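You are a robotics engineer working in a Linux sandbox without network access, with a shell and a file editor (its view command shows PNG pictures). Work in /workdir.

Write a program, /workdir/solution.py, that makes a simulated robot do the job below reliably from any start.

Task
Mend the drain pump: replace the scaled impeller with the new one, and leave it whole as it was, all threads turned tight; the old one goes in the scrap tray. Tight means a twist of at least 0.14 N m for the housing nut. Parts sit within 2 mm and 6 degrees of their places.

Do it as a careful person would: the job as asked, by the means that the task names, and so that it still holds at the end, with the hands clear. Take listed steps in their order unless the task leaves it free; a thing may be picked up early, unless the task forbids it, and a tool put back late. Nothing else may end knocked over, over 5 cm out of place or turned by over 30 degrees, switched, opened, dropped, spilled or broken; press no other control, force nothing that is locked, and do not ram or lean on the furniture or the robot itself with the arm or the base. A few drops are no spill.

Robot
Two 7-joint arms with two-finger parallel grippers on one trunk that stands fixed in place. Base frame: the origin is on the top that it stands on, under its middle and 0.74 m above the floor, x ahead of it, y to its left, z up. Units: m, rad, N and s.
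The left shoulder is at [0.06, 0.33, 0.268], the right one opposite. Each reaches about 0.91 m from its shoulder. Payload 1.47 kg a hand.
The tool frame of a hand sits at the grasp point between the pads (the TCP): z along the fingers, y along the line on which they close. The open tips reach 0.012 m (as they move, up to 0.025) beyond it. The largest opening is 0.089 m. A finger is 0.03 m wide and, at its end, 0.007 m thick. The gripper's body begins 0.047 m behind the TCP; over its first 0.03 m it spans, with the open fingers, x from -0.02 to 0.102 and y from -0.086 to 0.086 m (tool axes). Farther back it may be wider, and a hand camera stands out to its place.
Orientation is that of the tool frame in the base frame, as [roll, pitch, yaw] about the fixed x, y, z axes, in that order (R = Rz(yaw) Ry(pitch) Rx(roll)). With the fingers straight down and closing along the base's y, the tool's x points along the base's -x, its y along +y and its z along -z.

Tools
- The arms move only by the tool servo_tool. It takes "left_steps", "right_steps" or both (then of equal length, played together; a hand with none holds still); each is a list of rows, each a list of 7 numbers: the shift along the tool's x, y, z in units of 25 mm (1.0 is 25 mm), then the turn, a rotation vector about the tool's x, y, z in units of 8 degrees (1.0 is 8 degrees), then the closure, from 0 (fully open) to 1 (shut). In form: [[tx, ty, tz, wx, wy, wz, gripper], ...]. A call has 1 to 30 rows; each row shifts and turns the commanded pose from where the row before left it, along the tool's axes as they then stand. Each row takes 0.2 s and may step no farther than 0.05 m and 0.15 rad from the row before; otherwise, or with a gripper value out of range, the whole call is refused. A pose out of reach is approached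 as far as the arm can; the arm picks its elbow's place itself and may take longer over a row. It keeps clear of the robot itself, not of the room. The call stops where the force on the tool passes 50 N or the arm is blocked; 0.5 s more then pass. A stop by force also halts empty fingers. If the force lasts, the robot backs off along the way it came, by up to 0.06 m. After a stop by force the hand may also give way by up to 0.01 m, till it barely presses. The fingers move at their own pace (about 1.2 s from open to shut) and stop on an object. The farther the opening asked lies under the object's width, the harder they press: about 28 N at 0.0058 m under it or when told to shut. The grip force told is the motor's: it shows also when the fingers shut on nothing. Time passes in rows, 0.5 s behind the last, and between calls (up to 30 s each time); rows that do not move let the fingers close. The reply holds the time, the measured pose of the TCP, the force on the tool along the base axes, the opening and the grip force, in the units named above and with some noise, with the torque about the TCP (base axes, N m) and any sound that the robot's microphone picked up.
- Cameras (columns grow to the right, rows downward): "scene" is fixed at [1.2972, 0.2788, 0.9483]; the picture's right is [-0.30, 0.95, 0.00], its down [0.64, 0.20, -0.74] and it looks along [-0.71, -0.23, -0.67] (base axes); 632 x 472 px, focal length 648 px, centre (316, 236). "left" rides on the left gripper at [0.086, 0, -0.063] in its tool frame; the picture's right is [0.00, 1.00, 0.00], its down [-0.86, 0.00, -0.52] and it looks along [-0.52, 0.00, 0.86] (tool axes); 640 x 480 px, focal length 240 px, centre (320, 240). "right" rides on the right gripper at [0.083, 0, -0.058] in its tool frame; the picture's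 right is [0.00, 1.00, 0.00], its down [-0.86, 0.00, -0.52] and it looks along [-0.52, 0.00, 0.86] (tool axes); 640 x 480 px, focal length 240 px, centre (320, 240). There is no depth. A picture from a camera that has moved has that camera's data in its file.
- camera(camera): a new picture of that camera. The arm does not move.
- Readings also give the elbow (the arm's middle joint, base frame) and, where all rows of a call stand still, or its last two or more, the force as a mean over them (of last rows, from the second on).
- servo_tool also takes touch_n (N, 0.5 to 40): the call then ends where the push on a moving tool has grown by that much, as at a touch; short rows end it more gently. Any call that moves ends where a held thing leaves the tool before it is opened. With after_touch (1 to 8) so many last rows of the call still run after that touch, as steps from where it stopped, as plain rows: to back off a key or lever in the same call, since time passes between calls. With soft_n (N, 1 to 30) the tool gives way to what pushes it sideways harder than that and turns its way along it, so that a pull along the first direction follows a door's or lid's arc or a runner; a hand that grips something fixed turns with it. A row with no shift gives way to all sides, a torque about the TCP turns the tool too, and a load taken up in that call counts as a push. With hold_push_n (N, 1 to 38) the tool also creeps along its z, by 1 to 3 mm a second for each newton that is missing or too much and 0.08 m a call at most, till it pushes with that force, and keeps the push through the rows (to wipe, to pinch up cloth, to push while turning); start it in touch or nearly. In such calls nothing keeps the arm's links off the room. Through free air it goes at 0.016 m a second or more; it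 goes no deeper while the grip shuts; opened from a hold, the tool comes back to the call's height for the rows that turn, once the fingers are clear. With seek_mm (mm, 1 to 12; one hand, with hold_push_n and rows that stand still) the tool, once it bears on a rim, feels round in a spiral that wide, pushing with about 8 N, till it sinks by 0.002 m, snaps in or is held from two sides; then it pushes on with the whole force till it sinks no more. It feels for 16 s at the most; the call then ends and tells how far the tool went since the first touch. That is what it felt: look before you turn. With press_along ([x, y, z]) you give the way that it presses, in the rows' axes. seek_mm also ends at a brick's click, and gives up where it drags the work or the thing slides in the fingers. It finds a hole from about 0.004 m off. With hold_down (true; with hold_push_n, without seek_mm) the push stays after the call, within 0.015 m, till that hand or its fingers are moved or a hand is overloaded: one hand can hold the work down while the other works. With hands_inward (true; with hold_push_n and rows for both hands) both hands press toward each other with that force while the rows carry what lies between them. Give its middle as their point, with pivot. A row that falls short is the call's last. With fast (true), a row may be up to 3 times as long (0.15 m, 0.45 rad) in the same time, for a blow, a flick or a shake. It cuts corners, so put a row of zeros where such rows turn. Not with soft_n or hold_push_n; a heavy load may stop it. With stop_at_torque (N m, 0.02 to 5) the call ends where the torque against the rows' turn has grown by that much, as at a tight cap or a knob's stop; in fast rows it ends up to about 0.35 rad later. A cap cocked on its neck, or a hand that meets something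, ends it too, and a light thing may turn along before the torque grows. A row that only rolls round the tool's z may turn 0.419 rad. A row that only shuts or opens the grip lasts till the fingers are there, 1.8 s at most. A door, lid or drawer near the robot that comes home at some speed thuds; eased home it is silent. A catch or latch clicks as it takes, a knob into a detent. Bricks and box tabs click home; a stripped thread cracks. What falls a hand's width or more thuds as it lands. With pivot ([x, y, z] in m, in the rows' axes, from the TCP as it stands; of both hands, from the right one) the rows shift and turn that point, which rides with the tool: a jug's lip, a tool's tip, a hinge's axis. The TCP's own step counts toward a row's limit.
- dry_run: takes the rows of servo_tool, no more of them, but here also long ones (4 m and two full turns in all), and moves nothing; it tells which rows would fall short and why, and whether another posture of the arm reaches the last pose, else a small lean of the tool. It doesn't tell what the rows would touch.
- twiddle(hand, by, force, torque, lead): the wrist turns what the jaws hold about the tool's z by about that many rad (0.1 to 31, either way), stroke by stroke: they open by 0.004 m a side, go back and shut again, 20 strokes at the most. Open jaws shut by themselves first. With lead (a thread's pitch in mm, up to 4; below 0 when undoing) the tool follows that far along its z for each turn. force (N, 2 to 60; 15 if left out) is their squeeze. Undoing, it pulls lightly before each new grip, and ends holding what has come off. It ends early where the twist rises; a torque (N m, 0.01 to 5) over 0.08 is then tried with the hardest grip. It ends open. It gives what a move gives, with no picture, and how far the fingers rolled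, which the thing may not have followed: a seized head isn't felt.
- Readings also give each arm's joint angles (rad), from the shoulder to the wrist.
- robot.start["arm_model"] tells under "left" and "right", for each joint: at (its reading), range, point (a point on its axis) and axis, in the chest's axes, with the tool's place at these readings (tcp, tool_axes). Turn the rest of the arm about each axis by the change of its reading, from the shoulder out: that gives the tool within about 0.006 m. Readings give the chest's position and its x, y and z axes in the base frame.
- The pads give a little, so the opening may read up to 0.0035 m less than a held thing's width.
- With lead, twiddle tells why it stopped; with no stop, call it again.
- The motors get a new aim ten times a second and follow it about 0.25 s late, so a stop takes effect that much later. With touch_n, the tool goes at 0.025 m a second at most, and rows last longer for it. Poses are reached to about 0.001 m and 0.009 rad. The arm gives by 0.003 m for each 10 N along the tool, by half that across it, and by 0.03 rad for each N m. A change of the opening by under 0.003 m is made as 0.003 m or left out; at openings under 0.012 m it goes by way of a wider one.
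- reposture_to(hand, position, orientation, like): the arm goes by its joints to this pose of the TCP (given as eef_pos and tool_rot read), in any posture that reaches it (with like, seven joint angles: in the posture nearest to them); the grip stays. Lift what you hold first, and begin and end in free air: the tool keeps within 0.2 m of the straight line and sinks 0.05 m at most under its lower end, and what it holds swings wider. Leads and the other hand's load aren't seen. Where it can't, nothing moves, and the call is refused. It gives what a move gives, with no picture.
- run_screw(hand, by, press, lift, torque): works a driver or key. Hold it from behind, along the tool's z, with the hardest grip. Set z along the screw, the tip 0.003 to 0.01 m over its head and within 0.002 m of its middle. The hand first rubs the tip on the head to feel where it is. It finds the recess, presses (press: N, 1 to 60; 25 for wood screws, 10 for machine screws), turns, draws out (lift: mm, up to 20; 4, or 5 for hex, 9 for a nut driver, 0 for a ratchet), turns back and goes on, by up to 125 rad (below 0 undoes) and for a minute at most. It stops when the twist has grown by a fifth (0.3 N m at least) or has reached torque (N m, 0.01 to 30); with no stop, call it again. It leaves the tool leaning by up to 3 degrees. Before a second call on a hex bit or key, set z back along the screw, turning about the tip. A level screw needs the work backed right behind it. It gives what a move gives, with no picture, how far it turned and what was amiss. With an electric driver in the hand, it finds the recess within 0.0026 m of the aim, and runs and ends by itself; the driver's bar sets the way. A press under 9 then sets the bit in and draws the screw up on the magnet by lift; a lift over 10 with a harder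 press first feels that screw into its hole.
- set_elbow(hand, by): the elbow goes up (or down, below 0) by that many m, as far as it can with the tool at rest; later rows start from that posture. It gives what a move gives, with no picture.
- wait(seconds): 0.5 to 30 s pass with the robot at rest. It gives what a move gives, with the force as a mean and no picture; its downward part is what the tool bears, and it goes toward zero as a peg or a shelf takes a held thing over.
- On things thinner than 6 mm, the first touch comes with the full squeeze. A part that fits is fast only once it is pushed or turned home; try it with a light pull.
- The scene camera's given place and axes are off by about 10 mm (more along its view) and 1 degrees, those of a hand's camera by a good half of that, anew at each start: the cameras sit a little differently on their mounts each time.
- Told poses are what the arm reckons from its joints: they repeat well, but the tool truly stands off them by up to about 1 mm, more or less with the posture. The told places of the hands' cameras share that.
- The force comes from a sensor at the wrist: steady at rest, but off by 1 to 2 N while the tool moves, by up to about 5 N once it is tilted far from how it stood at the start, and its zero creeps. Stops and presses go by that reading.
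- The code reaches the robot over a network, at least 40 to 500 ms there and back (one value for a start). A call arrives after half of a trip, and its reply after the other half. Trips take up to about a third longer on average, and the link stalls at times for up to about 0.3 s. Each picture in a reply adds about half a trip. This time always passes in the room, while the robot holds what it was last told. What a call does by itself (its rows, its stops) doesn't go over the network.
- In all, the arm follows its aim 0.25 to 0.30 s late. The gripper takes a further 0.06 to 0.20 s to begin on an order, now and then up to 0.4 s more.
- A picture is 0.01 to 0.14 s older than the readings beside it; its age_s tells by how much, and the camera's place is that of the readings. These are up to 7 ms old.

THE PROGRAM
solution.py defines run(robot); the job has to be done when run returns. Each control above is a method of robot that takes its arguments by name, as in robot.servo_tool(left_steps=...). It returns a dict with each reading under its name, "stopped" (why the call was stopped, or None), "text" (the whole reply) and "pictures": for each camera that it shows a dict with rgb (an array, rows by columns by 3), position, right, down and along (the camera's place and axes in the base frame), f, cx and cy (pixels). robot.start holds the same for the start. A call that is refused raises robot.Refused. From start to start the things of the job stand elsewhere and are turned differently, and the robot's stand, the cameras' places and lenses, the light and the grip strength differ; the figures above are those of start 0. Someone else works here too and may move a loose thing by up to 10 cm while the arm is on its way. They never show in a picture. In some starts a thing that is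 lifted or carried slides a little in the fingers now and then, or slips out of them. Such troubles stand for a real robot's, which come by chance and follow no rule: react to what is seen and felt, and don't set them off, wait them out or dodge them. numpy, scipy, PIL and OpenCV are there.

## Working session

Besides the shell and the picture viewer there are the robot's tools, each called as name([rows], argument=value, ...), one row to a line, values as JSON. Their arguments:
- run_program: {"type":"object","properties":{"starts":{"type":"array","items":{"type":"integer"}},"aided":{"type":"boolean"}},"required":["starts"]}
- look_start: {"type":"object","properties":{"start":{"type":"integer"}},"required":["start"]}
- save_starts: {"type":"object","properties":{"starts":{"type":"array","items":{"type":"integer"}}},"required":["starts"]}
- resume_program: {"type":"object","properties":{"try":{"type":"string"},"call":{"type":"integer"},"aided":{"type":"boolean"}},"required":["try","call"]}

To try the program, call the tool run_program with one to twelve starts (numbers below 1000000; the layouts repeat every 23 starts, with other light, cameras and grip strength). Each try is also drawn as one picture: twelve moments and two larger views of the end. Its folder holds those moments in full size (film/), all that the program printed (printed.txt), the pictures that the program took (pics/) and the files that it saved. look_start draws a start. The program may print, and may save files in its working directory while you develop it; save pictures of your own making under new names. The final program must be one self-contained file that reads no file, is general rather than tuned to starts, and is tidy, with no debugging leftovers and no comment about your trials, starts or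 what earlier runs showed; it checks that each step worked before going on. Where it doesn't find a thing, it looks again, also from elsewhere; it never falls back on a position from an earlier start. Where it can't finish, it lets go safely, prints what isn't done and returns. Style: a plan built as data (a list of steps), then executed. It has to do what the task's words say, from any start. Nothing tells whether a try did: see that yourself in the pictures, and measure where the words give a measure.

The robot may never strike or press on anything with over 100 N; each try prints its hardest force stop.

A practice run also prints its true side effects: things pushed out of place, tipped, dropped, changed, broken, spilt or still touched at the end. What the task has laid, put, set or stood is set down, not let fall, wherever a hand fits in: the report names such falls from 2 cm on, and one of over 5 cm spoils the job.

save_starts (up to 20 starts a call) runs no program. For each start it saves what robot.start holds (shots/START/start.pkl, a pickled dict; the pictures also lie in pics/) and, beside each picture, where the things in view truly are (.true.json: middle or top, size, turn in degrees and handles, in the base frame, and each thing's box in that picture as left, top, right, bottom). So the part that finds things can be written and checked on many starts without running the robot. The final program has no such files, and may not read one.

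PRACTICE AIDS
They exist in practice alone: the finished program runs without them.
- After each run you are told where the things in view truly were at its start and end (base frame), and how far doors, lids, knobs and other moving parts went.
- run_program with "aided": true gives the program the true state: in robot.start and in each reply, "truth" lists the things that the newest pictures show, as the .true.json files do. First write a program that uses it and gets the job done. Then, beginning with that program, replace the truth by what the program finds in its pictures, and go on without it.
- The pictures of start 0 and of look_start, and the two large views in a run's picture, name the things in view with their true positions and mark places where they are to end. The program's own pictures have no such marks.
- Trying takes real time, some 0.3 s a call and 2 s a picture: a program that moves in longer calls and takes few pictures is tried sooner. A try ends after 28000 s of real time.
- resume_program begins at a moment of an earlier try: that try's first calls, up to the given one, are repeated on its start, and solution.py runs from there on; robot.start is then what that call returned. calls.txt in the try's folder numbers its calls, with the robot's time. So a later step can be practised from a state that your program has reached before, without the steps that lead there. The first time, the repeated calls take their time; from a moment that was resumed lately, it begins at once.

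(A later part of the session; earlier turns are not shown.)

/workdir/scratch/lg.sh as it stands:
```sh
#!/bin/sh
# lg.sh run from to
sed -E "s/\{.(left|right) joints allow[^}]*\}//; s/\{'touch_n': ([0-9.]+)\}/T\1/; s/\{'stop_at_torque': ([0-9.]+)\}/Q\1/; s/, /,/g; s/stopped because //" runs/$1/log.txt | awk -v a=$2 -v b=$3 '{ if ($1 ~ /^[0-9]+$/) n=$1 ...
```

run_program(starts=[427,491,498,504,486,489,484,488], aided=true)

```text
start 427: the program ran to its end; ended at 1570 s after 791 calls; force stops 0; side effects: none; picture: runs/040_start427/film.png
truly, at the start (base frame, m): new impeller middle [0.191, -0.014, 0.013], turned -115.0 degrees; pump housing middle [0.124, -0.155, 0.085], turned -90.0 degrees; housing nut middle [0.181, -0.155, 0.08], turned -90.0 degrees; housing nut middle [0.106, -0.11, 0.08], turned -90.0 degrees; housing nut middle [0.106, -0.2, 0.08], turned -90.0 degrees; scaled impeller middle [0.13, -0.155, 0.073], turned -90.0 degrees; scrap tray top [0.2, -0.428, 0.004], turned -85.0 degrees; leaflet middle [0.445, -0.285, 0.133], turned -110.0 degrees; scrap tray middle [0.2, -0.428, 0.013], turned -85.0 degrees
truly, at the end (base frame, m): new impeller middle [0.13, -0.155, 0.073], turned -149.0 degrees; pump housing middle [0.124, -0.155, 0.085], turned -90.0 degrees; housing nut middle [0.181, -0.155, 0.08], turned -150.0 degrees; housing nut middle [0.106, -0.11, 0.08], turned -104.0 degrees; housing nut middle [0.106, -0.2, 0.08], turned 44.0 degrees; scaled impeller middle [0.201, -0.421, 0.017], turned 62.0 degrees; scrap tray top [0.2, -0.427, 0.004], turned -85.0 degrees; leaflet middle [0.509, 1.01, 0.133], turned -90.0 degrees
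[263 t541 unscrew the third nut]   the third nut slipped out of the fingers
[273 t563 lay the third nut aside]   ~found third nut pump lean 0 true 0 at [-24, 45, 86] err [-0.1, -0.4, -0.5]
[345 t713 set the new impeller on the shaft]   ~DROP over seat new impeller 0 [ 0.6  0.4 -0. ]
[346 t714 set the new impeller on the shaft]   forced slip
[356 t732 set the new impeller on the shaft]   ~found new impeller fallen lean 2 true 0 at [0, 0, 75] err [-0.3, -0.3, 2.0]
[375 t770 set the new impeller on the shaft]   ~found new impeller table lean 0 true 0 at [138, 186, 13] err [-0.6, -1.1, 0.0]
[402 t820 set the housing on the studs]   ~DROP over seat housing 15 [0.1 0.6 0. ]
[403 t821 set the housing on the studs]   forced slip
[415 t839 set the housing on the studs]   ~found housing fallen lean 1 true 0 at [0, -1, 87] err [-0.7, -0.6, 1.8]
[434 t876 set the housing on the studs]   ~found housing table lean 0 true 0 at [162, 91, 25] err [-0.2, -0.4, 0.0]
[560 t1122 screw the second nut on tight]   ~DROP over seat second nut 1 [-0.1 -0.2  0. ]
[561 t1124 screw the second nut on tight]   forced slip
[573 t1146 screw the second nut on tight]   ~found second nut pump lean 0 true 0 at [-24, -45, 86] err [0.5, -0.5, -0.5]
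[791 t1570 take the hands away] The pump is mended.
end t 1569.6 calls 791 cpu 28

start 491: the program ran to its end; ended at 1529 s after 751 calls; force stops 0; side effects: none; picture: runs/040_start491/film.png
truly, at the start (base frame, m): new impeller middle [0.013, 0.495, 0.013], turned -70.0 degrees; pump housing middle [0.124, 0.145, 0.085], turned -90.0 degrees; housing nut middle [0.181, 0.145, 0.08], turned -90.0 degrees; housing nut middle [0.106, 0.19, 0.08], turned -90.0 degrees; housing nut middle [0.106, 0.1, 0.08], turned -90.0 degrees; scrap tray top [0.202, -0.112, 0.004], turned -85.0 degrees; leaflet middle [0.489, 0.16, 0.133], turned -84.0 degrees; scrap tray middle [0.202, -0.112, 0.013], turned -85.0 degrees
truly, at the end (base frame, m): new impeller middle [0.13, 0.145, 0.073], turned 150.0 degrees; pump housing middle [0.123, 0.146, 0.085], turned -90.0 degrees; housing nut middle [0.181, 0.145, 0.08], turned -62.0 degrees; housing nut middle [0.106, 0.19, 0.08], turned 158.0 degrees; housing nut middle [0.106, 0.1, 0.08], turned 17.0 degrees; scaled impeller middle [0.202, -0.112, 0.017], turned -122.0 degrees; scrap tray top [0.202, -0.112, 0.004], turned -85.0 degrees
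[125 t283 lay the second nut aside]   the second nut slipped out of the fingers
[133 t298 lay the second nut aside]   ~found second nut fallen lean 0 true 0 at [-3, -78, 15] err [-0.4, -1.3, -0.5]
[163 t364 lay the second nut aside]   ~found second nut table lean 0 true 0 at [174, -328, 14] err [-0.3, -0.1, -0.5]
[277 t603 set the new impeller on the shaft]   the new impeller slipped out of the fingers
[286 t618 set the new impeller on the shaft]   ~found new impeller table lean 0 true 0 at [29, 363, 13] err [0.1, -0.2, 0.0]
[321 t687 set the new impeller on the shaft]   ~DROP over seat new impeller 7 [-0.4 -0.4  0. ]
[322 t688 set the new impeller on the shaft]   forced slip
[334 t707 set the new impeller on the shaft]   ~found new impeller fallen lean 1 true 0 at [0, 0, 77] err [-0.3, -0.6, 4.4]
[354 t748 set the new impeller on the shaft]   ~found new impeller table lean 0 true 0 at [125, 44, 13] err [-1.4, -0.7, 0.0]
[380 t794 set the housing on the studs]   ~DROP over seat housing 2 [ 0.9  1.2 -0. ]
[381 t796 set the housing on the studs]   forced slip
[391 t811 set the housing on the studs]   ~found housing fallen lean 0 true 0 at [0, 0, 90] err [-1.7, -0.6, 4.8]
[409 t846 set the housing on the studs]   ~found housing table lean 0 true 0 at [137, -113, 25] err [-0.8, -0.7, 0.0]
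[434 t891 screw the first nut on tight]   ~DROP over seat first nut 9 [-0.5  0.1 -0. ]
[435 t892 screw the first nut on tight]   forced slip
[445 t908 screw the first nut on tight]   ~found first nut pump lean 0 true 0 at [51, 1, 86] err [-0.8, 0.4, -0.5]
[751 t1529 take the hands away] The pump is mended.
end t 1529.1 calls 751 cpu 39

start 498: the program ran to its end; ended at 3587 s after 1698 calls; force stops 0; side effects: none; picture: runs/040_start498/film.png
truly, at the start (base frame, m): pump housing middle [0.124, -0.155, 0.085], turned -90.0 degrees; housing nut middle [0.181, -0.155, 0.08], turned -90.0 degrees; housing nut middle [0.106, -0.11, 0.08], turned -90.0 degrees; housing nut middle [0.106, -0.2, 0.08], turned -90.0 degrees; leaflet middle [0.465, -0.15, 0.133], turned -99.0 degrees; scrap tray middle [0.188, -0.489, 0.013], turned -74.0 degrees
truly, at the end (base frame, m): pump housing middle [0.124, -0.156, 0.085], turned -90.0 degrees; housing nut middle [0.181, -0.155, 0.08], turned -179.0 degrees; housing nut middle [0.28, 0.176, 0.015], turned -30.0 degrees; housing nut middle [0.13, -0.261, 0.015], turned 103.0 degrees; scaled impeller middle [0.19, -0.487, 0.017], turned 151.0 degrees; scrap tray top [0.188, -0.489, 0.004], turned -74.0 degrees; leaflet middle [0.509, 1.01, 0.133], turned -90.0 degrees
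 (array([ 0.13 , -0.261,  0.015]), 180)
[1273 t2713 screw the second nut on tight]   ~found second nut fallen lean 179 true 0 at [3, -105, 36] err [-48.1, -106.0, -44.2]
[1348 t2859 screw the second nut on tight]   the second nut cannot be reached where it lies
[1350 t2863 screw the second nut on tight]   ~not at [ 0.129 -0.261  0.028] true (array([ 0.13 , -0.261,  0.015]), 180)
[1354 t2871 screw the second nut on tight]   ~not at [ 0.142 -0.254  0.028] true (array([ 0.13 , -0.261,  0.015]), 180)
[1361 t2885 screw the second nut on tight]   ~not at [ 0.141 -0.271  0.028] true (array([ 0.13 , -0.261,  0.015]), 180)
[1365 t2896 screw the second nut on tight]   ~found second nut table lean 0 true 0 at [0, -106, 14] err [-50.9, -106.6, -65.5]
[1413 t2980 screw the second nut on tight]   the second nut cannot be reached where it lies
[1416 t2984 screw the second nut on tight]   ~not at [ 0.132 -0.255  0.012] true (array([ 0.13 , -0.261,  0.015]), 180)
[1420 t2994 screw the second nut on tight]   ~not at [ 0.126 -0.268  0.028] true (array([ 0.13 , -0.261,  0.015]), 180)
[1429 t3012 screw the second nut on tight]   ~not at [ 0.141 -0.269  0.028] true (array([ 0.13 , -0.261,  0.015]), 180)
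[1447 t3050 screw the second nut on tight]   ~not at [ 0.555 -0.296  0.028] true (array([ 0.181, -0.155,  0.08 ]), 0)
[1458 t3073 screw the second nut on tight]   ~not at [ 0.128 -0.259  0.028] true (array([ 0.13 , -0.261,  0.015]), 180)
[1462 t3083 screw the second nut on tight]   ~not at [ 0.135 -0.273  0.028] true (array([ 0.13 , -0.261,  0.015]), 180)
[1471 t3103 screw the second nut on tight]   ~not at [ 0.144 -0.26   0.028] true (array([ 0.13 , -0.261,  0.015]), 180)
[1475 t3113 screw the second nut on tight]   ~not at [ 0.137 -0.246  0.028] true (array([ 0.13 , -0.261,  0.015]), 180)
[1499 t3163 screw the second nut on tight]   ~found second nut fallen lean 69 true 180 at [-2, -106, 21] err [-2.2, -1.1, 6.2]
[1511 t3188 screw the second nut on tight]   the second nut cannot be reached where it lies
[1530 t3230 screw the second nut on tight]   ~not at [ 0.135 -0.262  0.012] true (array([ 0.13 , -0.261,  0.015]), 180)
[1571 t3318 screw the second nut on tight]   ~not at [ 0.135 -0.262  0.012] true (array([ 0.13 , -0.261,  0.015]), 180)
[1695 t3580 screw the second nut on tight]   the second nut cannot be found
[1698 t3587 screw the second nut on tight] Not done: screw the second nut on tight; screw the third nut on tight; take the hands away
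end t 3587.3 calls 1698 cpu 216

start 504: the program ran to its end; ended at 1529 s after 770 calls; force stops 0; side effects: none; picture: runs/040_start504/film.png
truly, at the start (base frame, m): new impeller middle [0.201, 0.145, 0.013], turned -72.0 degrees; pump housing middle [0.124, -0.155, 0.085], turned -90.0 degrees; housing nut middle [0.181, -0.155, 0.08], turned -90.0 degrees; housing nut middle [0.106, -0.11, 0.08], turned -90.0 degrees; scrap tray top [0.197, -0.362, 0.004], turned -104.0 degrees; leaflet middle [0.491, -0.265, 0.133], turned -86.0 degrees; scrap tray middle [0.197, -0.362, 0.013], turned -104.0 degrees
truly, at the end (base frame, m): new impeller middle [0.13, -0.155, 0.073], turned -90.0 degrees; pump housing middle [0.124, -0.155, 0.085], turned -90.0 degrees; housing nut middle [0.181, -0.155, 0.08], turned -154.0 degrees; housing nut middle [0.106, -0.11, 0.08], turned 165.0 degrees; housing nut middle [0.106, -0.2, 0.08], turned 66.0 degrees; scaled impeller middle [0.213, -0.376, 0.017], turned 75.0 degrees; scrap tray top [0.198, -0.362, 0.004], turned -104.0 degrees
[306 t627 put the scaled impeller in the scrap tray]   the scaled impeller has not stayed where it was set
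[318 t649 put the scaled impeller in the scrap tray]   ~found scaled impeller fallen lean 3 true 0 at [81, -221, 18] err [-1.3, -0.2, 1.3]
[370 t741 screw the first nut on tight]   ~DROP over seat first nut 5 [-1.  -0.3  0. ]
[371 t743 screw the first nut on tight]   forced slip
[381 t759 screw the first nut on tight]   ~found first nut pump lean 0 true 0 at [51, 0, 86] err [0.5, -0.4, -0.5]
[463 t934 screw the second nut on tight]   ~DROP over seat second nut 11 [ 1.  -0.6 -0. ]
[464 t935 screw the second nut on tight]   forced slip
[478 t960 screw the second nut on tight]   ~found second nut pump lean 0 true 0 at [-24, -45, 86] err [0.4, -0.2, -0.5]
[621 t1216 screw the third nut on tight]   the third nut is not between the fingers
[631 t1234 screw the third nut on tight]   ~found third nut fallen lean 180 true 180 at [235, 306, 14] err [-0.0, -0.0, -0.5]
[654 t1287 screw the third nut on tight]   ~found third nut fallen lean 84 true 78 at [110, 139, 10] err [2.4, -0.7, 0.5]
[676 t1336 screw the third nut on tight]   ~found third nut table lean 0 true 0 at [113, 101, 15] err [0.3, -0.3, -0.5]
[687 t1355 screw the third nut on tight]   ~DROP over seat third nut 5 [ 0.  -0.4  0. ]
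[688 t1356 screw the third nut on tight]   forced slip
[698 t1376 screw the third nut on tight]   ~found third nut pump lean 0 true 0 at [-24, 45, 86] err [0.7, -0.2, -0.5]
[770 t1529 take the hands away] The pump is mended.
end t 1529.3 calls 770 cpu 37

start 486: the program ran to its end; ended at 1029 s after 537 calls; force stops 0; side effects: none; picture: runs/040_start486/film.png
truly, at the start (base frame, m): pump housing middle [0.076, 0.155, 0.085], turned 90.0 degrees; housing nut middle [0.019, 0.155, 0.08], turned 90.0 degrees; housing nut middle [0.094, 0.11, 0.08], turned 90.0 degrees; housing nut middle [0.094, 0.2, 0.08], turned 90.0 degrees; scaled impeller middle [0.07, 0.155, 0.073], turned 90.0 degrees; scrap tray top [0.05, 0.522, 0.004], turned 110.0 degrees
truly, at the end (base frame, m): new impeller middle [0.064, 0.155, 0.084], turned 86.0 degrees; pump housing middle [0.189, 0.019, 0.025], turned 75.0 degrees; housing nut middle [0.16, -0.124, 0.015], turned 93.0 degrees; housing nut middle [0.209, -0.087, 0.015], turned 96.0 degrees; housing nut middle [0.207, 0.212, 0.015], turned 150.0 degrees; scaled impeller middle [0.05, 0.521, 0.017], turned 166.0 degrees; scrap tray top [0.049, 0.523, 0.004], turned 110.0 degrees
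ced slip
[442 t867 set the new impeller on the shaft]   ~found new impeller fallen lean 155 true 30 at [4, 0, 66] err [10.7, -0.4, -18.2]
[442 t867 set the new impeller on the shaft]   the new impeller cannot be reached where it lies
[452 t885 set the new impeller on the shaft]   ~found new impeller fallen lean 155 true 30 at [5, 0, 65] err [10.8, -0.4, -18.8]
[452 t885 set the new impeller on the shaft]   the new impeller cannot be reached where it lies
[460 t897 set the new impeller on the shaft]   ~found new impeller fallen lean 156 true 30 at [4, 0, 66] err [10.1, -0.4, -17.7]
[460 t897 set the new impeller on the shaft]   the new impeller cannot be reached where it lies
[471 t914 set the new impeller on the shaft]   ~found new impeller fallen lean 156 true 30 at [4, 0, 66] err [10.4, -0.1, -17.8]
[471 t914 set the new impeller on the shaft]   the new impeller cannot be reached where it lies
[481 t932 set the new impeller on the shaft]   ~found new impeller fallen lean 159 true 30 at [4, 1, 67] err [9.9, 0.4, -17.2]
[487 t944 set the new impeller on the shaft]   the new impeller is stuck
[499 t963 set the new impeller on the shaft]   ~found new impeller fallen lean 154 true 30 at [5, 0, 66] err [11.0, -0.6, -18.2]
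[499 t963 set the new impeller on the shaft]   the new impeller cannot be reached where it lies
[507 t975 set the new impeller on the shaft]   ~found new impeller fallen lean 154 true 30 at [4, 0, 66] err [10.4, -0.8, -18.4]
[507 t975 set the new impeller on the shaft]   the new impeller cannot be reached where it lies
[515 t988 set the new impeller on the shaft]   ~found new impeller fallen lean 157 true 30 at [4, 0, 66] err [10.0, -0.1, -17.6]
[515 t988 set the new impeller on the shaft]   the new impeller cannot be reached where it lies
[526 t1009 set the new impeller on the shaft]   ~found new impeller fallen lean 155 true 30 at [4, 0, 65] err [10.7, -0.9, -18.6]
[526 t1009 set the new impeller on the shaft]   the new impeller cannot be reached where it lies
[534 t1020 set the new impeller on the shaft]   ~found new impeller fallen lean 155 true 30 at [4, 0, 66] err [10.5, -0.5, -18.1]
[534 t1020 set the new impeller on the shaft]   the new impeller cannot be reached where it lies
[537 t1029 set the new impeller on the shaft] Not done: set the new impeller on the shaft; set the housing on the studs; screw the first nut on tight; screw the second nut on tight; screw the third nut on tight; take the hands away
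end t 1029.2 calls 537 cpu 42

start 489: the program ran to its end; ended at 1220 s after 551 calls; force stops 0; side effects: none; picture: runs/040_start489/film.png
truly, at the start (base frame, m): new impeller middle [0.211, -0.172, 0.013], turned -145.0 degrees; pump housing middle [0.176, 0.155, 0.085], turned 90.0 degrees; housing nut middle [0.119, 0.155, 0.08], turned 90.0 degrees; housing nut middle [0.194, 0.11, 0.08], turned 90.0 degrees; housing nut middle [0.194, 0.2, 0.08], turned 90.0 degrees; scaled impeller middle [0.17, 0.155, 0.073], turned 90.0 degrees; scrap tray top [0.035, 0.167, 0.004], turned 90.0 degrees
truly, at the end (base frame, m): pump housing middle [0.176, 0.156, 0.085], turned 90.0 degrees; housing nut middle [0.119, 0.155, 0.08], turned 56.0 degrees; housing nut middle [0.194, 0.11, 0.08], turned 106.0 degrees; housing nut middle [0.194, 0.2, 0.08], turned -13.0 degrees; scaled impeller middle [0.034, 0.164, 0.017], turned -123.0 degrees; scrap tray top [0.035, 0.167, 0.004], turned 90.0 degrees
[205 t484 set the new impeller on the shaft]   ~DROP over seat new impeller 13 [ 1.9 -0.1  0. ]
[206 t486 set the new impeller on the shaft]   forced slip
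[216 t502 set the new impeller on the shaft]   ~found new impeller fallen lean 2 true 0 at [1, 0, 75] err [-0.4, 0.2, 2.0]
[234 t541 set the new impeller on the shaft]   ~found new impeller table lean 0 true 0 at [122, 57, 13] err [-0.2, 0.7, 0.0]
[378 t840 screw the second nut on tight]   ~DROP over seat second nut 11 [ 0.3 -1.4  0. ]
[379 t842 screw the second nut on tight]   forced slip
[389 t858 screw the second nut on tight]   ~found second nut pump lean 0 true 0 at [24, 45, 86] err [-0.1, 0.2, -0.5]
[468 t1036 screw the third nut on tight]   ~DROP over seat third nut 4 [ 0.9 -1.4 -0. ]
[469 t1038 screw the third nut on tight]   forced slip
[479 t1056 screw the third nut on tight]   ~found third nut pump lean 0 true 0 at [24, -45, 86] err [-0.4, 0.1, -0.5]
[551 t1220 take the hands away] The pump is mended.
end t 1220.0 calls 551 cpu 26

start 484: the program ran to its end; ended at 1551 s after 737 calls; force stops 0; side effects: none; picture: runs/040_start484/film.png
truly, at the start (base frame, m): new impeller middle [0.167, -0.082, 0.013], turned -46.0 degrees; pump housing middle [0.176, 0.205, 0.085], turned 90.0 degrees; housing nut middle [0.119, 0.205, 0.08], turned 90.0 degrees; housing nut middle [0.194, 0.16, 0.08], turned 90.0 degrees; housing nut middle [0.194, 0.25, 0.08], turned 90.0 degrees; scaled impeller middle [0.17, 0.205, 0.073], turned 90.0 degrees; scrap tray top [0.141, 0.539, 0.004], turned 128.0 degrees; scrap tray middle [0.141, 0.539, 0.013], turned 128.0 degrees
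truly, at the end (base frame, m): new impeller middle [0.17, 0.205, 0.073], turned -89.0 degrees; pump housing middle [0.177, 0.204, 0.085], turned 90.0 degrees; housing nut middle [0.119, 0.205, 0.08], turned 45.0 degrees; housing nut middle [0.194, 0.16, 0.08], turned 60.0 degrees; housing nut middle [0.194, 0.25, 0.08], turned 102.0 degrees; scaled impeller middle [0.139, 0.537, 0.017], turned 117.0 degrees; scrap tray top [0.141, 0.539, 0.004], turned 128.0 degrees
[247 t529 lay the third nut aside]   the third nut slipped out of the fingers
[257 t546 lay the third nut aside]   ~found third nut table lean 0 true 0 at [27, -97, 14] err [-0.2, 0.4, -0.5]
[266 t562 lay the third nut aside]   the third nut slipped out of the fingers
[275 t579 lay the third nut aside]   ~found third nut fallen lean 84 true 78 at [29, -213, 10] err [0.5, 0.6, 0.5]
[301 t640 lay the third nut aside]   ~found third nut table lean 0 true 0 at [58, -325, 15] err [0.2, 1.0, -0.5]
[388 t812 set the new impeller on the shaft]   the new impeller slipped out of the fingers
[397 t827 set the new impeller on the shaft]   ~found new impeller table lean 0 true 0 at [-4, -287, 13] err [-0.2, 0.8, 0.0]
[565 t1184 screw the second nut on tight]   ~DROP over seat second nut 6 [ 0.2 -1.  -0. ]
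[566 t1185 screw the second nut on tight]   forced slip
[581 t1211 screw the second nut on tight]   ~found second nut pump lean 0 true 0 at [24, 45, 86] err [0.6, 0.6, -0.5]
[675 t1401 screw the third nut on tight]   ~DROP over seat third nut 13 [-1.6  0.1  0. ]
[676 t1402 screw the third nut on tight]   forced slip
[686 t1421 screw the third nut on tight]   ~found third nut pump lean 0 true 0 at [24, -45, 86] err [-0.0, 0.6, -0.5]
[737 t1551 take the hands away] The pump is mended.
end t 1550.6 calls 737 cpu 38

start 488: the program ran to its end; ended at 2375 s after 1215 calls; force stops 0; side effects: none; picture: runs/040_start488/film.png
truly, at the start (base frame, m): new impeller middle [0.083, -0.21, 0.013], turned -78.0 degrees; pump housing middle [0.076, 0.155, 0.085], turned 90.0 degrees; housing nut middle [0.019, 0.155, 0.08], turned 90.0 degrees; housing nut middle [0.094, 0.11, 0.08], turned 90.0 degrees; housing nut middle [0.094, 0.2, 0.08], turned 90.0 degrees; scaled impeller middle [0.07, 0.155, 0.073], turned 90.0 degrees; scrap tray middle [0.148, 0.494, 0.013], turned 117.0 degrees
truly, at the end (base frame, m): new impeller middle [0.071, 0.155, 0.073], turned 30.0 degrees; pump housing middle [0.077, 0.154, 0.085], turned 90.0 degrees; housing nut middle [0.019, 0.155, 0.08], turned 141.0 degrees; housing nut middle [0.094, 0.11, 0.08], turned 135.0 degrees; housing nut middle [0.094, 0.2, 0.08], turned 74.0 degrees
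4 [-0.3 -0.1 -0. ]
[608 t1204 set the housing on the studs]   forced slip
[622 t1225 set the housing on the studs]   ~found housing fallen lean 42 true 0 at [-140, 14, 129] err [-138.2, 13.4, 44.0]
[628 t1236 set the housing on the studs]   the housing is not between the fingers
[634 t1248 set the housing on the studs]   ~not at [-0.073  0.047  0.012] true (array([0.069, 0.155, 0.085]), 0)
[644 t1268 set the housing on the studs]   ~found housing fallen lean 1 true 0 at [0, 0, 87] err [1.2, 0.0, 2.4]
[662 t1303 set the housing on the studs]   ~found housing fallen lean 1 true 0 at [137, -86, 26] err [0.3, -0.4, 1.1]
[681 t1341 set the housing on the studs]   ~found housing fallen lean 0 true 0 at [139, -86, 25] err [1.3, -0.6, 0.2]
[700 t1376 set the housing on the studs]   ~found housing fallen lean 1 true 0 at [138, -86, 26] err [0.2, -0.3, 0.7]
[718 t1412 set the housing on the studs]   ~found housing fallen lean 0 true 0 at [138, -87, 25] err [0.9, -0.4, 0.3]
[723 t1424 set the housing on the studs]   the housing slipped out of the fingers
[733 t1439 set the housing on the studs]   ~found housing fallen lean 1 true 0 at [139, -86, 26] err [0.9, 0.2, 0.6]
[751 t1476 set the housing on the studs]   ~found housing fallen lean 0 true 0 at [139, -86, 25] err [0.5, 0.1, 0.5]
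[773 t1516 set the housing on the studs]   ~found housing fallen lean 0 true 0 at [138, -86, 25] err [0.6, -0.1, 0.2]
[797 t1563 set the housing on the studs]   ~found housing fallen lean 0 true 0 at [139, -86, 26] err [0.4, -0.2, 0.5]
[816 t1599 set the housing on the studs]   ~found housing fallen lean 0 true 0 at [138, -86, 25] err [0.5, -0.5, 0.3]
[835 t1636 set the housing on the studs]   ~found housing fallen lean 0 true 0 at [138, -87, 25] err [0.7, -0.4, 0.2]
[847 t1663 set the housing on the studs]   the housing does not stand up
[857 t1679 set the housing on the studs]   ~found housing fallen lean 1 true 0 at [139, -87, 26] err [0.8, -0.9, 0.6]
[862 t1692 set the housing on the studs]   the housing slipped out of the fingers
[872 t1707 set the housing on the studs]   ~found housing table lean 0 true 0 at [141, -88, 25] err [0.5, -0.2, 0.0]
[900 t1761 screw the first nut on tight]   ~DROP over seat first nut 2 [-0.3  0.7 -0. ]
[901 t1762 screw the first nut on tight]   forced slip
[911 t1779 screw the first nut on tight]   ~found first nut pump lean 0 true 0 at [-51, 0, 86] err [0.5, -0.7, -0.5]
[1215 t2375 take the hands away] The pump is mended.
end t 2375.3 calls 1215 cpu 98
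```

```bash
cd /workdir; cp main.py solution.py; cp main.py scratch/v_b.py; grep "^##" runs/040_start498/log.txt | head -40 | cut -c1-170; echo; grep -n "LOC" runs/040_start488/log.txt | tail -24 | cut -c1-170; echo; grep -h "LOC new impeller pump" runs/040_*/log.txt | cut -c1-150
```

```text
## survey the table
## measure the pump
## unscrew the first nut
## lay the first nut aside
## unscrew the second nut
## lay the second nut aside
## unscrew the third nut
## lay the third nut aside
##   the third nut slipped out of the fingers
##   ~found third nut fallen lean 180 true 180 at [136, 265, 15] err [0.6, -0.5, -0.5]
##   ~found third nut fallen lean 84 true 78 at [152, 335, 10] err [0.9, -2.6, 0.5]
##   ~found third nut table lean 0 true 0 at [148, 330, 14] err [1.1, -1.2, -0.5]
##   the third nut is not between the fingers
##   ~found third nut fallen lean 180 true None at [223, 382, 15] err None
##   ~found third nut fallen lean 84 true 78 at [143, 334, 10] err [0.6, -1.1, 0.5]
##   the third nut slipped out of the fingers
##   ~found third nut fallen lean 180 true 180 at [122, 272, 15] err [-0.1, -0.8, -0.5]
##   ~found third nut fallen lean 84 true 78 at [152, 339, 10] err [1.2, -2.0, 0.5]
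##   the third nut slipped out of the fingers
##   ~found third nut fallen lean 180 true None at [202, 358, 15] err None
##   ~found third nut fallen lean 84 true 78 at [145, 329, 10] err [0.5, -0.1, 0.5]
##   ~found third nut table lean 0 true 0 at [149, 333, 15] err [0.1, -0.6, -0.5]
## lift the housing off and lay it aside
## put the scaled impeller in the scrap tray
## set the new impeller on the shaft
## set the housing on the studs
## screw the first nut on tight
## screw the second nut on tight
##   ~DROP over seat second nut 11 [ 0.3 -1.6 -0. ]
##   forced slip
##   ~not at [ 0.129 -0.259  0.028] true (array([ 0.13 , -0.261,  0.015]), 180)
##   ~not at [ 0.136 -0.273  0.012] true (array([ 0.13 , -0.261,  0.015]), 180)
##   ~not at [ 0.144 -0.255  0.028] true (array([ 0.13 , -0.261,  0.015]), 180)
##   ~not at [ 0.127 -0.262  0.012] true (array([ 0.13 , -0.261,  0.015]), 180)
##   ~not at [ 0.14  -0.255  0.028] true (array([ 0.13 , -0.261,  0.015]), 180)
##   ~found second nut fallen lean 178 true 0 at [3, -105, 39] err [-48.2, -105.5, -41.3]
##   the second nut cannot be reached where it lies
##   ~not at [ 0.129 -0.261  0.028] true (array([ 0.13 , -0.261,  0.015]), 180)
##   ~not at [ 0.142 -0.254  0.028] true (array([ 0.13 , -0.261,  0.015]), 180)
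##   ~not at [ 0.141 -0.271  0.028] true (array([ 0.13 , -0.261,  0.015]), 180)

399:  LOC second nut fallen 0.006 err ([0.7, -0.6, -0.5], '') off [-1.2, 0.3, 0.5] tilt 0 
404:  LOC second nut table 0.015 err ([0.7, -0.9, -0.5], '') off [-0.7, 0.6, 0.5] tilt 0 
514:  LOC scaled impeller table 0.015 err ([-0.4, -1.3, 0.0], '') off [-0.4, -0.3, 0.0] tilt 0 
540:  LOC new impeller table 0.015 err ([-0.6, 1.0, 0.0], -1.0) off [-1.0, 6.0, 0.0] tilt 0 
565:  LOC new impeller fallen 0.006 err ([0.4, 0.6, 0.0], 1.0) off [-0.6, -0.2, 0.0] tilt 0 
575:  LOC new impeller table 0.015 err ([-1.0, 1.0, 0.0], 0.0) off [-0.4, -0.6, 0.0] tilt 0 
597:  LOC new impeller table 0.015 err ([0.4, -0.3, 0.0], 0.0) off [0.4, 0.3, 0.0] tilt 0 
644:  LOC new impeller fallen 0.006 err ([1.1, -0.7, 0.0], 0.0) off [-0.3, 0.5, 0.0] tilt 0 
650:  LOC new impeller table 0.015 err ([1.1, -0.1, 0.0], 0.0) off [-1.1, 0.7, 0.0] tilt 0 
666:  LOC new impeller pump 0.003 err ([0.1, 0.2, 0.0], 0.0) off [0.5, 0.0, 0.0] tilt 0 
671:  LOC housing table 0.015 err ([0.6, -0.2, 0.0], -0.1) off [-0.8, -0.3, 0.0] tilt 0 
989:  LOC housing fallen 0.006 err ([0.5, -0.2, 0.0], 0.3) off [-0.8, -0.2, 0.0] tilt 0 
994:  LOC housing table 0.015 err ([0.5, -0.3, 0.0], 0.2) off [-0.5, 0.2, 0.0] tilt 0 
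1012:  LOC first nut table 0.015 err ([1.1, -0.2, -0.5], '') off [-0.3, 0.2, 0.5] tilt 0 
1115:  LOC second nut table 0.015 err ([0.8, -0.8, -0.5], '') off [-0.7, 1.0, 0.5] tilt 0 
1291:  LOC third nut table 0.015 err ([0.6, -1.0, -0.5], '') off [-0.0, 0.5, 0.5] tilt 0 

  LOC new impeller pump 0.003 err ([0.5, -0.7, 0.0], 0.0) off [0.7, 0.5, 0.0] tilt 0 
  LOC new impeller pump 0.003 err ([0.3, 1.3, 0.0], -0.0) off [-1.1, -1.1, 0.0] tilt 0 
  LOC new impeller pump 0.003 err ([0.1, 0.2, 0.0], 0.0) off [0.5, 0.0, 0.0] tilt 0 
  LOC new impeller pump 0.003 err ([0.4, 0.7, 0.0], -1.0) off [-0.8, 0.1, 0.0] tilt 0 
  LOC new impeller pump 0.003 err ([-0.9, -1.1, 0.0], 1.0) off [0.5, -0.1, 0.0] tilt 0 
  LOC new impeller pump 0.003 err ([-0.7, -1.1, 0.0], 0.0) off [0.1, 1.3, 0.0] tilt 0 
  LOC new impeller pump 0.003 err ([0.5, -0.4, 0.0], -1.0) off [-0.5, 0.2, 0.0] tilt 0 
```

```bash
cd /workdir; sh scratch/lg.sh 040_start486 418 445 200; ls runs/040_start486/pics | grep png | tail -48 | tr '\n' ' '
```

```text
418 t829 r repos like[1.27,0.25,0.0,2.12,0.0,0.77,1.01]  p [0.2093,0.1399,0.1001] q [1.23,0.25,0.03,2.12,-0.02,0.77,1.02] F [0.3,0.1,0.4] Tz -0.01 w 0.0296 0.0   
419 t831 r servo 2r dz5.0 roll0.00 g0.66  p [0.208,0.1393,0.0953] q [1.24,0.26,0.03,2.13,-0.02,0.75,1.02] F [0.0,-0.3,0.4] Tz 0.0 w 0.0296 0.1   
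420 camera right
  LOC new impeller table 0.015 err ([0.7,0.1,0.0],-0.0) off [-0.3,0.3,0.0] tilt 0 
421 t832 r servo 2r dz-0.0 roll-0.00 g0.66  p [0.2087,0.1407,0.0953] q [1.24,0.26,0.03,2.13,-0.02,0.76,1.02] F [0.1,0.1,0.3] Tz 0.0 w 0.0296 0.0   
422 t835 r servo 3r dz55.0 roll-0.00 g0.66 T6 p [0.2089,0.1401,0.0403] q [1.23,0.37,0.03,2.15,-0.03,0.62,1.03] F [-0.1,0.3,0.2] Tz 0.0 w 0.0296 0.1   
423 t837 r servo 1r dz0.0 roll0.00 g1.00  p [0.2088,0.14,0.0401] q [1.23,0.37,0.03,2.15,-0.03,0.62,1.03] F [-0.1,0.2,0.1] Tz 0.0 w 0.0148 27.6   
424 t838 r servo 2r dz-20.0 roll-0.00 g1.00 T20 p [0.209,0.1401,0.0606] q [1.23,0.33,0.04,2.15,-0.02,0.67,1.03] F [-0.1,0.0,0.3] Tz -0.01 w 0.0148 27.6   HELD [-0.9,-0.2,-0.5] tilt 0
425 t843 r servo 18r dz-70.5 roll0.00 g1.00  p [0.0708,0.1546,0.1291] q [1.39,0.18,0.16,2.13,-0.03,0.84,1.32] F [0.3,-0.1,0.1] Tz 0.0 w 0.0148 28.1   HELD [-0.7,0.4,0.0] tilt 0
426 t844 r repos like[1.72,0.18,-0.18,2.13,0.04,0.84,1.26]  p [0.0703,0.1545,0.1297] q [1.66,0.17,-0.11,2.13,0.02,0.84,1.28] F [0.0,0.0,-0.1] Tz -0.01 w 0.0148 27.7   HELD [-1.3,0.2,-0.4] tilt 0
427 t845 r repos like[2.03,0.2,-0.5,2.13,0.13,0.84,1.2]  p [0.0702,0.1542,0.1289] q [1.93,0.19,-0.39,2.13,0.09,0.84,1.23] F [-0.2,0.0,-0.2] Tz 0.0 w 0.0148 27.8   HELD [-0.1,0.2,-0.2] tilt 0
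428 t846 r servo 2r dz-0.2 roll0.00 g1.00  p [0.0701,0.1543,0.129] q [1.93,0.19,-0.39,2.13,0.09,0.84,1.23] F [-0.1,0.1,-0.2] Tz 0.0 w 0.0148 28.0   HELD [-0.1,0.3,-0.1] tilt 0
  SKIM True
429 t847 r servo 3r dz6.9 roll-0.00 g1.00  p [0.0693,0.1552,0.1222] q [1.93,0.2,-0.39,2.14,0.1,0.82,1.23] F [-0.2,-0.1,0.2] Tz 0.0 w 0.0148 27.6   HELD [-1.2,-0.1,0.1] tilt 0
##   ~DROP over seat new impeller 7 [-1.1  0.8  0. ]
430 t849 r servo 3r dz0.0 roll0.00 g0.77  p [0.0693,0.1552,0.1221] q [1.93,0.2,-0.39,2.14,0.1,0.82,1.23] F [-0.2,-0.1,0.4] Tz 0.0 w 0.0208 0.1   
##   forced slip
431 t850 r servo 1r dz0.0 roll0.00 g0.63  p [0.0693,0.1552,0.1221] q [1.93,0.2,-0.39,2.14,0.1,0.82,1.23] F [-0.2,-0.1,0.4] Tz 0.0 w 0.0328 0.1   
432 t851 r servo 2r dz-6.9 roll-0.00 g0.63 T15 p [0.0708,0.1545,0.1288] q [1.93,0.18,-0.39,2.13,0.09,0.84,1.23] F [-0.2,0.0,0.3] Tz -0.01 w 0.0328 0.1   
433 t853 r repos like[1.6,-0.05,0.0,2.18,0.0,1.01,0.55]  p [0.047,0.116,0.2005] q [1.57,-0.05,0.03,2.18,0.0,1.01,0.55] F [-0.2,0.3,0.3] Tz -0.02 w 0.0328 0.1   
434 camera right
435 t855 r repos like[1.54,-0.04,0.0,2.16,0.0,1.02,-0.03]  p [0.0739,0.1188,0.2021] q [1.54,-0.04,0.0,2.16,0.0,1.02,-0.04] F [0.2,0.0,0.3] Tz -0.01 w 0.0328 0.1   
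436 camera right
437 t858 r repos like[1.46,0.16,0.0,1.98,0.0,1.01,-1.95]  p [0.117,0.1711,0.1864] q [1.39,0.16,0.07,1.98,-0.01,1.01,-1.94] F [-0.1,0.1,0.2] Tz -0.01 w 0.0328 0.0   
438 camera right
439 t860 r servo 6r dz-134.0 roll-0.00 g0.63  p [0.1168,0.171,0.3204] q [1.36,0.09,0.1,1.67,-0.01,1.38,-1.94] F [0.0,0.3,0.2] Tz -0.01 w 0.0328 0.0   
440 t865 r repos like[1.64,0.04,0.0,1.73,0.0,1.37,1.63]  p [0.0284,0.1591,0.3203] q [1.44,0.04,0.2,1.74,-0.01,1.37,1.64] F [0.5,0.1,0.2] Tz -0.01 w 0.0328 0.0   
441 t867 r servo 6r dz134.0 roll0.00 g0.63  p [0.0287,0.1593,0.1861] q [1.42,0.11,0.22,2.04,-0.03,1.0,1.66] F [0.0,0.2,0.3] Tz -0.01 w 0.0328 0.0   
442 camera right
  MATCH 0.87 0.024 [0.0735 0.1594 0.076 ]
##   ~found new impeller fallen lean 155 true 30 at [4,0,66] err [10.7,-0.4,-18.2]
##   the new impeller cannot be reached where it lies
443 t869 r repos like[1.64,0.01,0.0,2.11,0.0,1.02,1.11]  p [0.03,0.1325,0.1998] q [1.39,0.01,0.25,2.12,-0.0,1.01,1.11] F [-0.1,0.6,0.6] Tz -0.02 w 0.0328 0.0   
444 camera right
445 t873 r repos like[1.48,-0.03,0.0,2.15,0.0,1.02,-0.61]  p [0.1009,0.1198,0.2024] q [1.28,-0.03,0.2,2.15,0.01,1.02,-0.62] F [-0.2,-0.2,0.4] Tz -0.01 w 0.0328 0.0   
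422_left.png 436_right.png 438_right.png 440_right.png 442_right.png 451_left.png 463_left.png 474_right.png 488_right.png 490_right.png 492_right.png 496_right.png 498_right.png 500_right.png 503_right.png 507_right.png 509_right.png 511_right.png 513_right.png 515_right.png 517_right.png 519_right.png 521_right.png 526_right.png 528_right.png 530_right.png 533_right.png 537_right.png 547_right.png 549_right.png 552_right.png 555_right.png 557_right.png 559_right.png 562_right.png 564_right.png 566_right.png 568_right.png 570_right.png 572_right.png 574_right.png 576_right.png 579_right.png 583_right.png 585_right.png 587_right.png 589_right.png 591_right.png 
```

```bash
cd /workdir; python -c "
import cv2,numpy as np,glob
T=[]
for f in ['488','490','492','496']:
    im=cv2.imread(f'runs/040_start486/pics/{f}_right.png')[90:290,200:440].copy(); im=cv2.resize(im,None,fx=2,fy=2,interpolation=cv2.INTER_CUBIC); cv2.putText(im,f,(5,20),0,.7,(0,255,255),2); T.append(im)
fs=sorted(glob.glob('runs/040_start498/pics/*_*.png'),key=lambda f:int(f.split('/')[-1].split('_')[0]))
import re
L=[l for l in open('runs/040_start498/log.txt')]
k=[i for i,l in enumerate(L) if 'DROP over seat second' in l][0]
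n=sum(' camera ' in l for l in L[:k]); fs=[f for f in fs if '/000_' not in f]
for f in fs[n:n+8]:
    im=cv2.imread(f)[0:400,80:560].copy(); cv2.putText(im,f.split('/')[-1],(5,20),0,.7,(0,255,255),2); T.append(im)
cv2.imwrite('/tmp/s.png',np.vstack([np.hstack(T[i:i+4]) for i in range(0,12,4)]))
"; grep -n -B3 -A3 "DROP over seat second" runs/040_start498/log.txt | cut -c1-250
```

```text
806-684 t1512 l servo 2r dz-1.0 roll0.00 g1.00  p [0.1055, -0.2011, 0.1395] q [1.37, 0.3, 0.13, 1.92, -0.05, 0.92, 2.23] F [-0.6, -1.8, -2.1] Tz 0.02 w 0.0216 28.5   HELD [-0.0, 0.1, 0.0] tilt 0
807-  SKIM True
808-685 t1514 l servo 4r dz10.7 roll0.00 g1.00  p [0.1062, -0.2032, 0.1283] q [1.37, 0.32, 0.13, 1.93, -0.05, 0.89, 2.24] F [-0.7, -1.6, -1.9] Tz 0.02 w 0.0216 27.9   HELD [0.2, 0.2, -0.2] tilt 0
809:##   ~DROP over seat second nut 11 [ 0.3 -1.6 -0. ]
810-686 t1516 l servo 3r dz0.0 roll0.00 g0.69  p [0.1063, -0.2032, 0.1284] q [1.37, 0.32, 0.13, 1.93, -0.05, 0.89, 2.24] F [-0.6, -1.7, -1.7] Tz 0.02 w 0.0281 0.3   
811-##   forced slip
812-687 t1517 l servo 1r dz0.0 roll0.00 g0.55  p [0.1062, -0.203, 0.1284] q [1.37, 0.33, 0.13, 1.92, -0.05, 0.9, 2.24] F [-0.7, -1.6, -1.3] Tz 0.02 w 0.04 0.1  {'heard': 'thud'} 
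```

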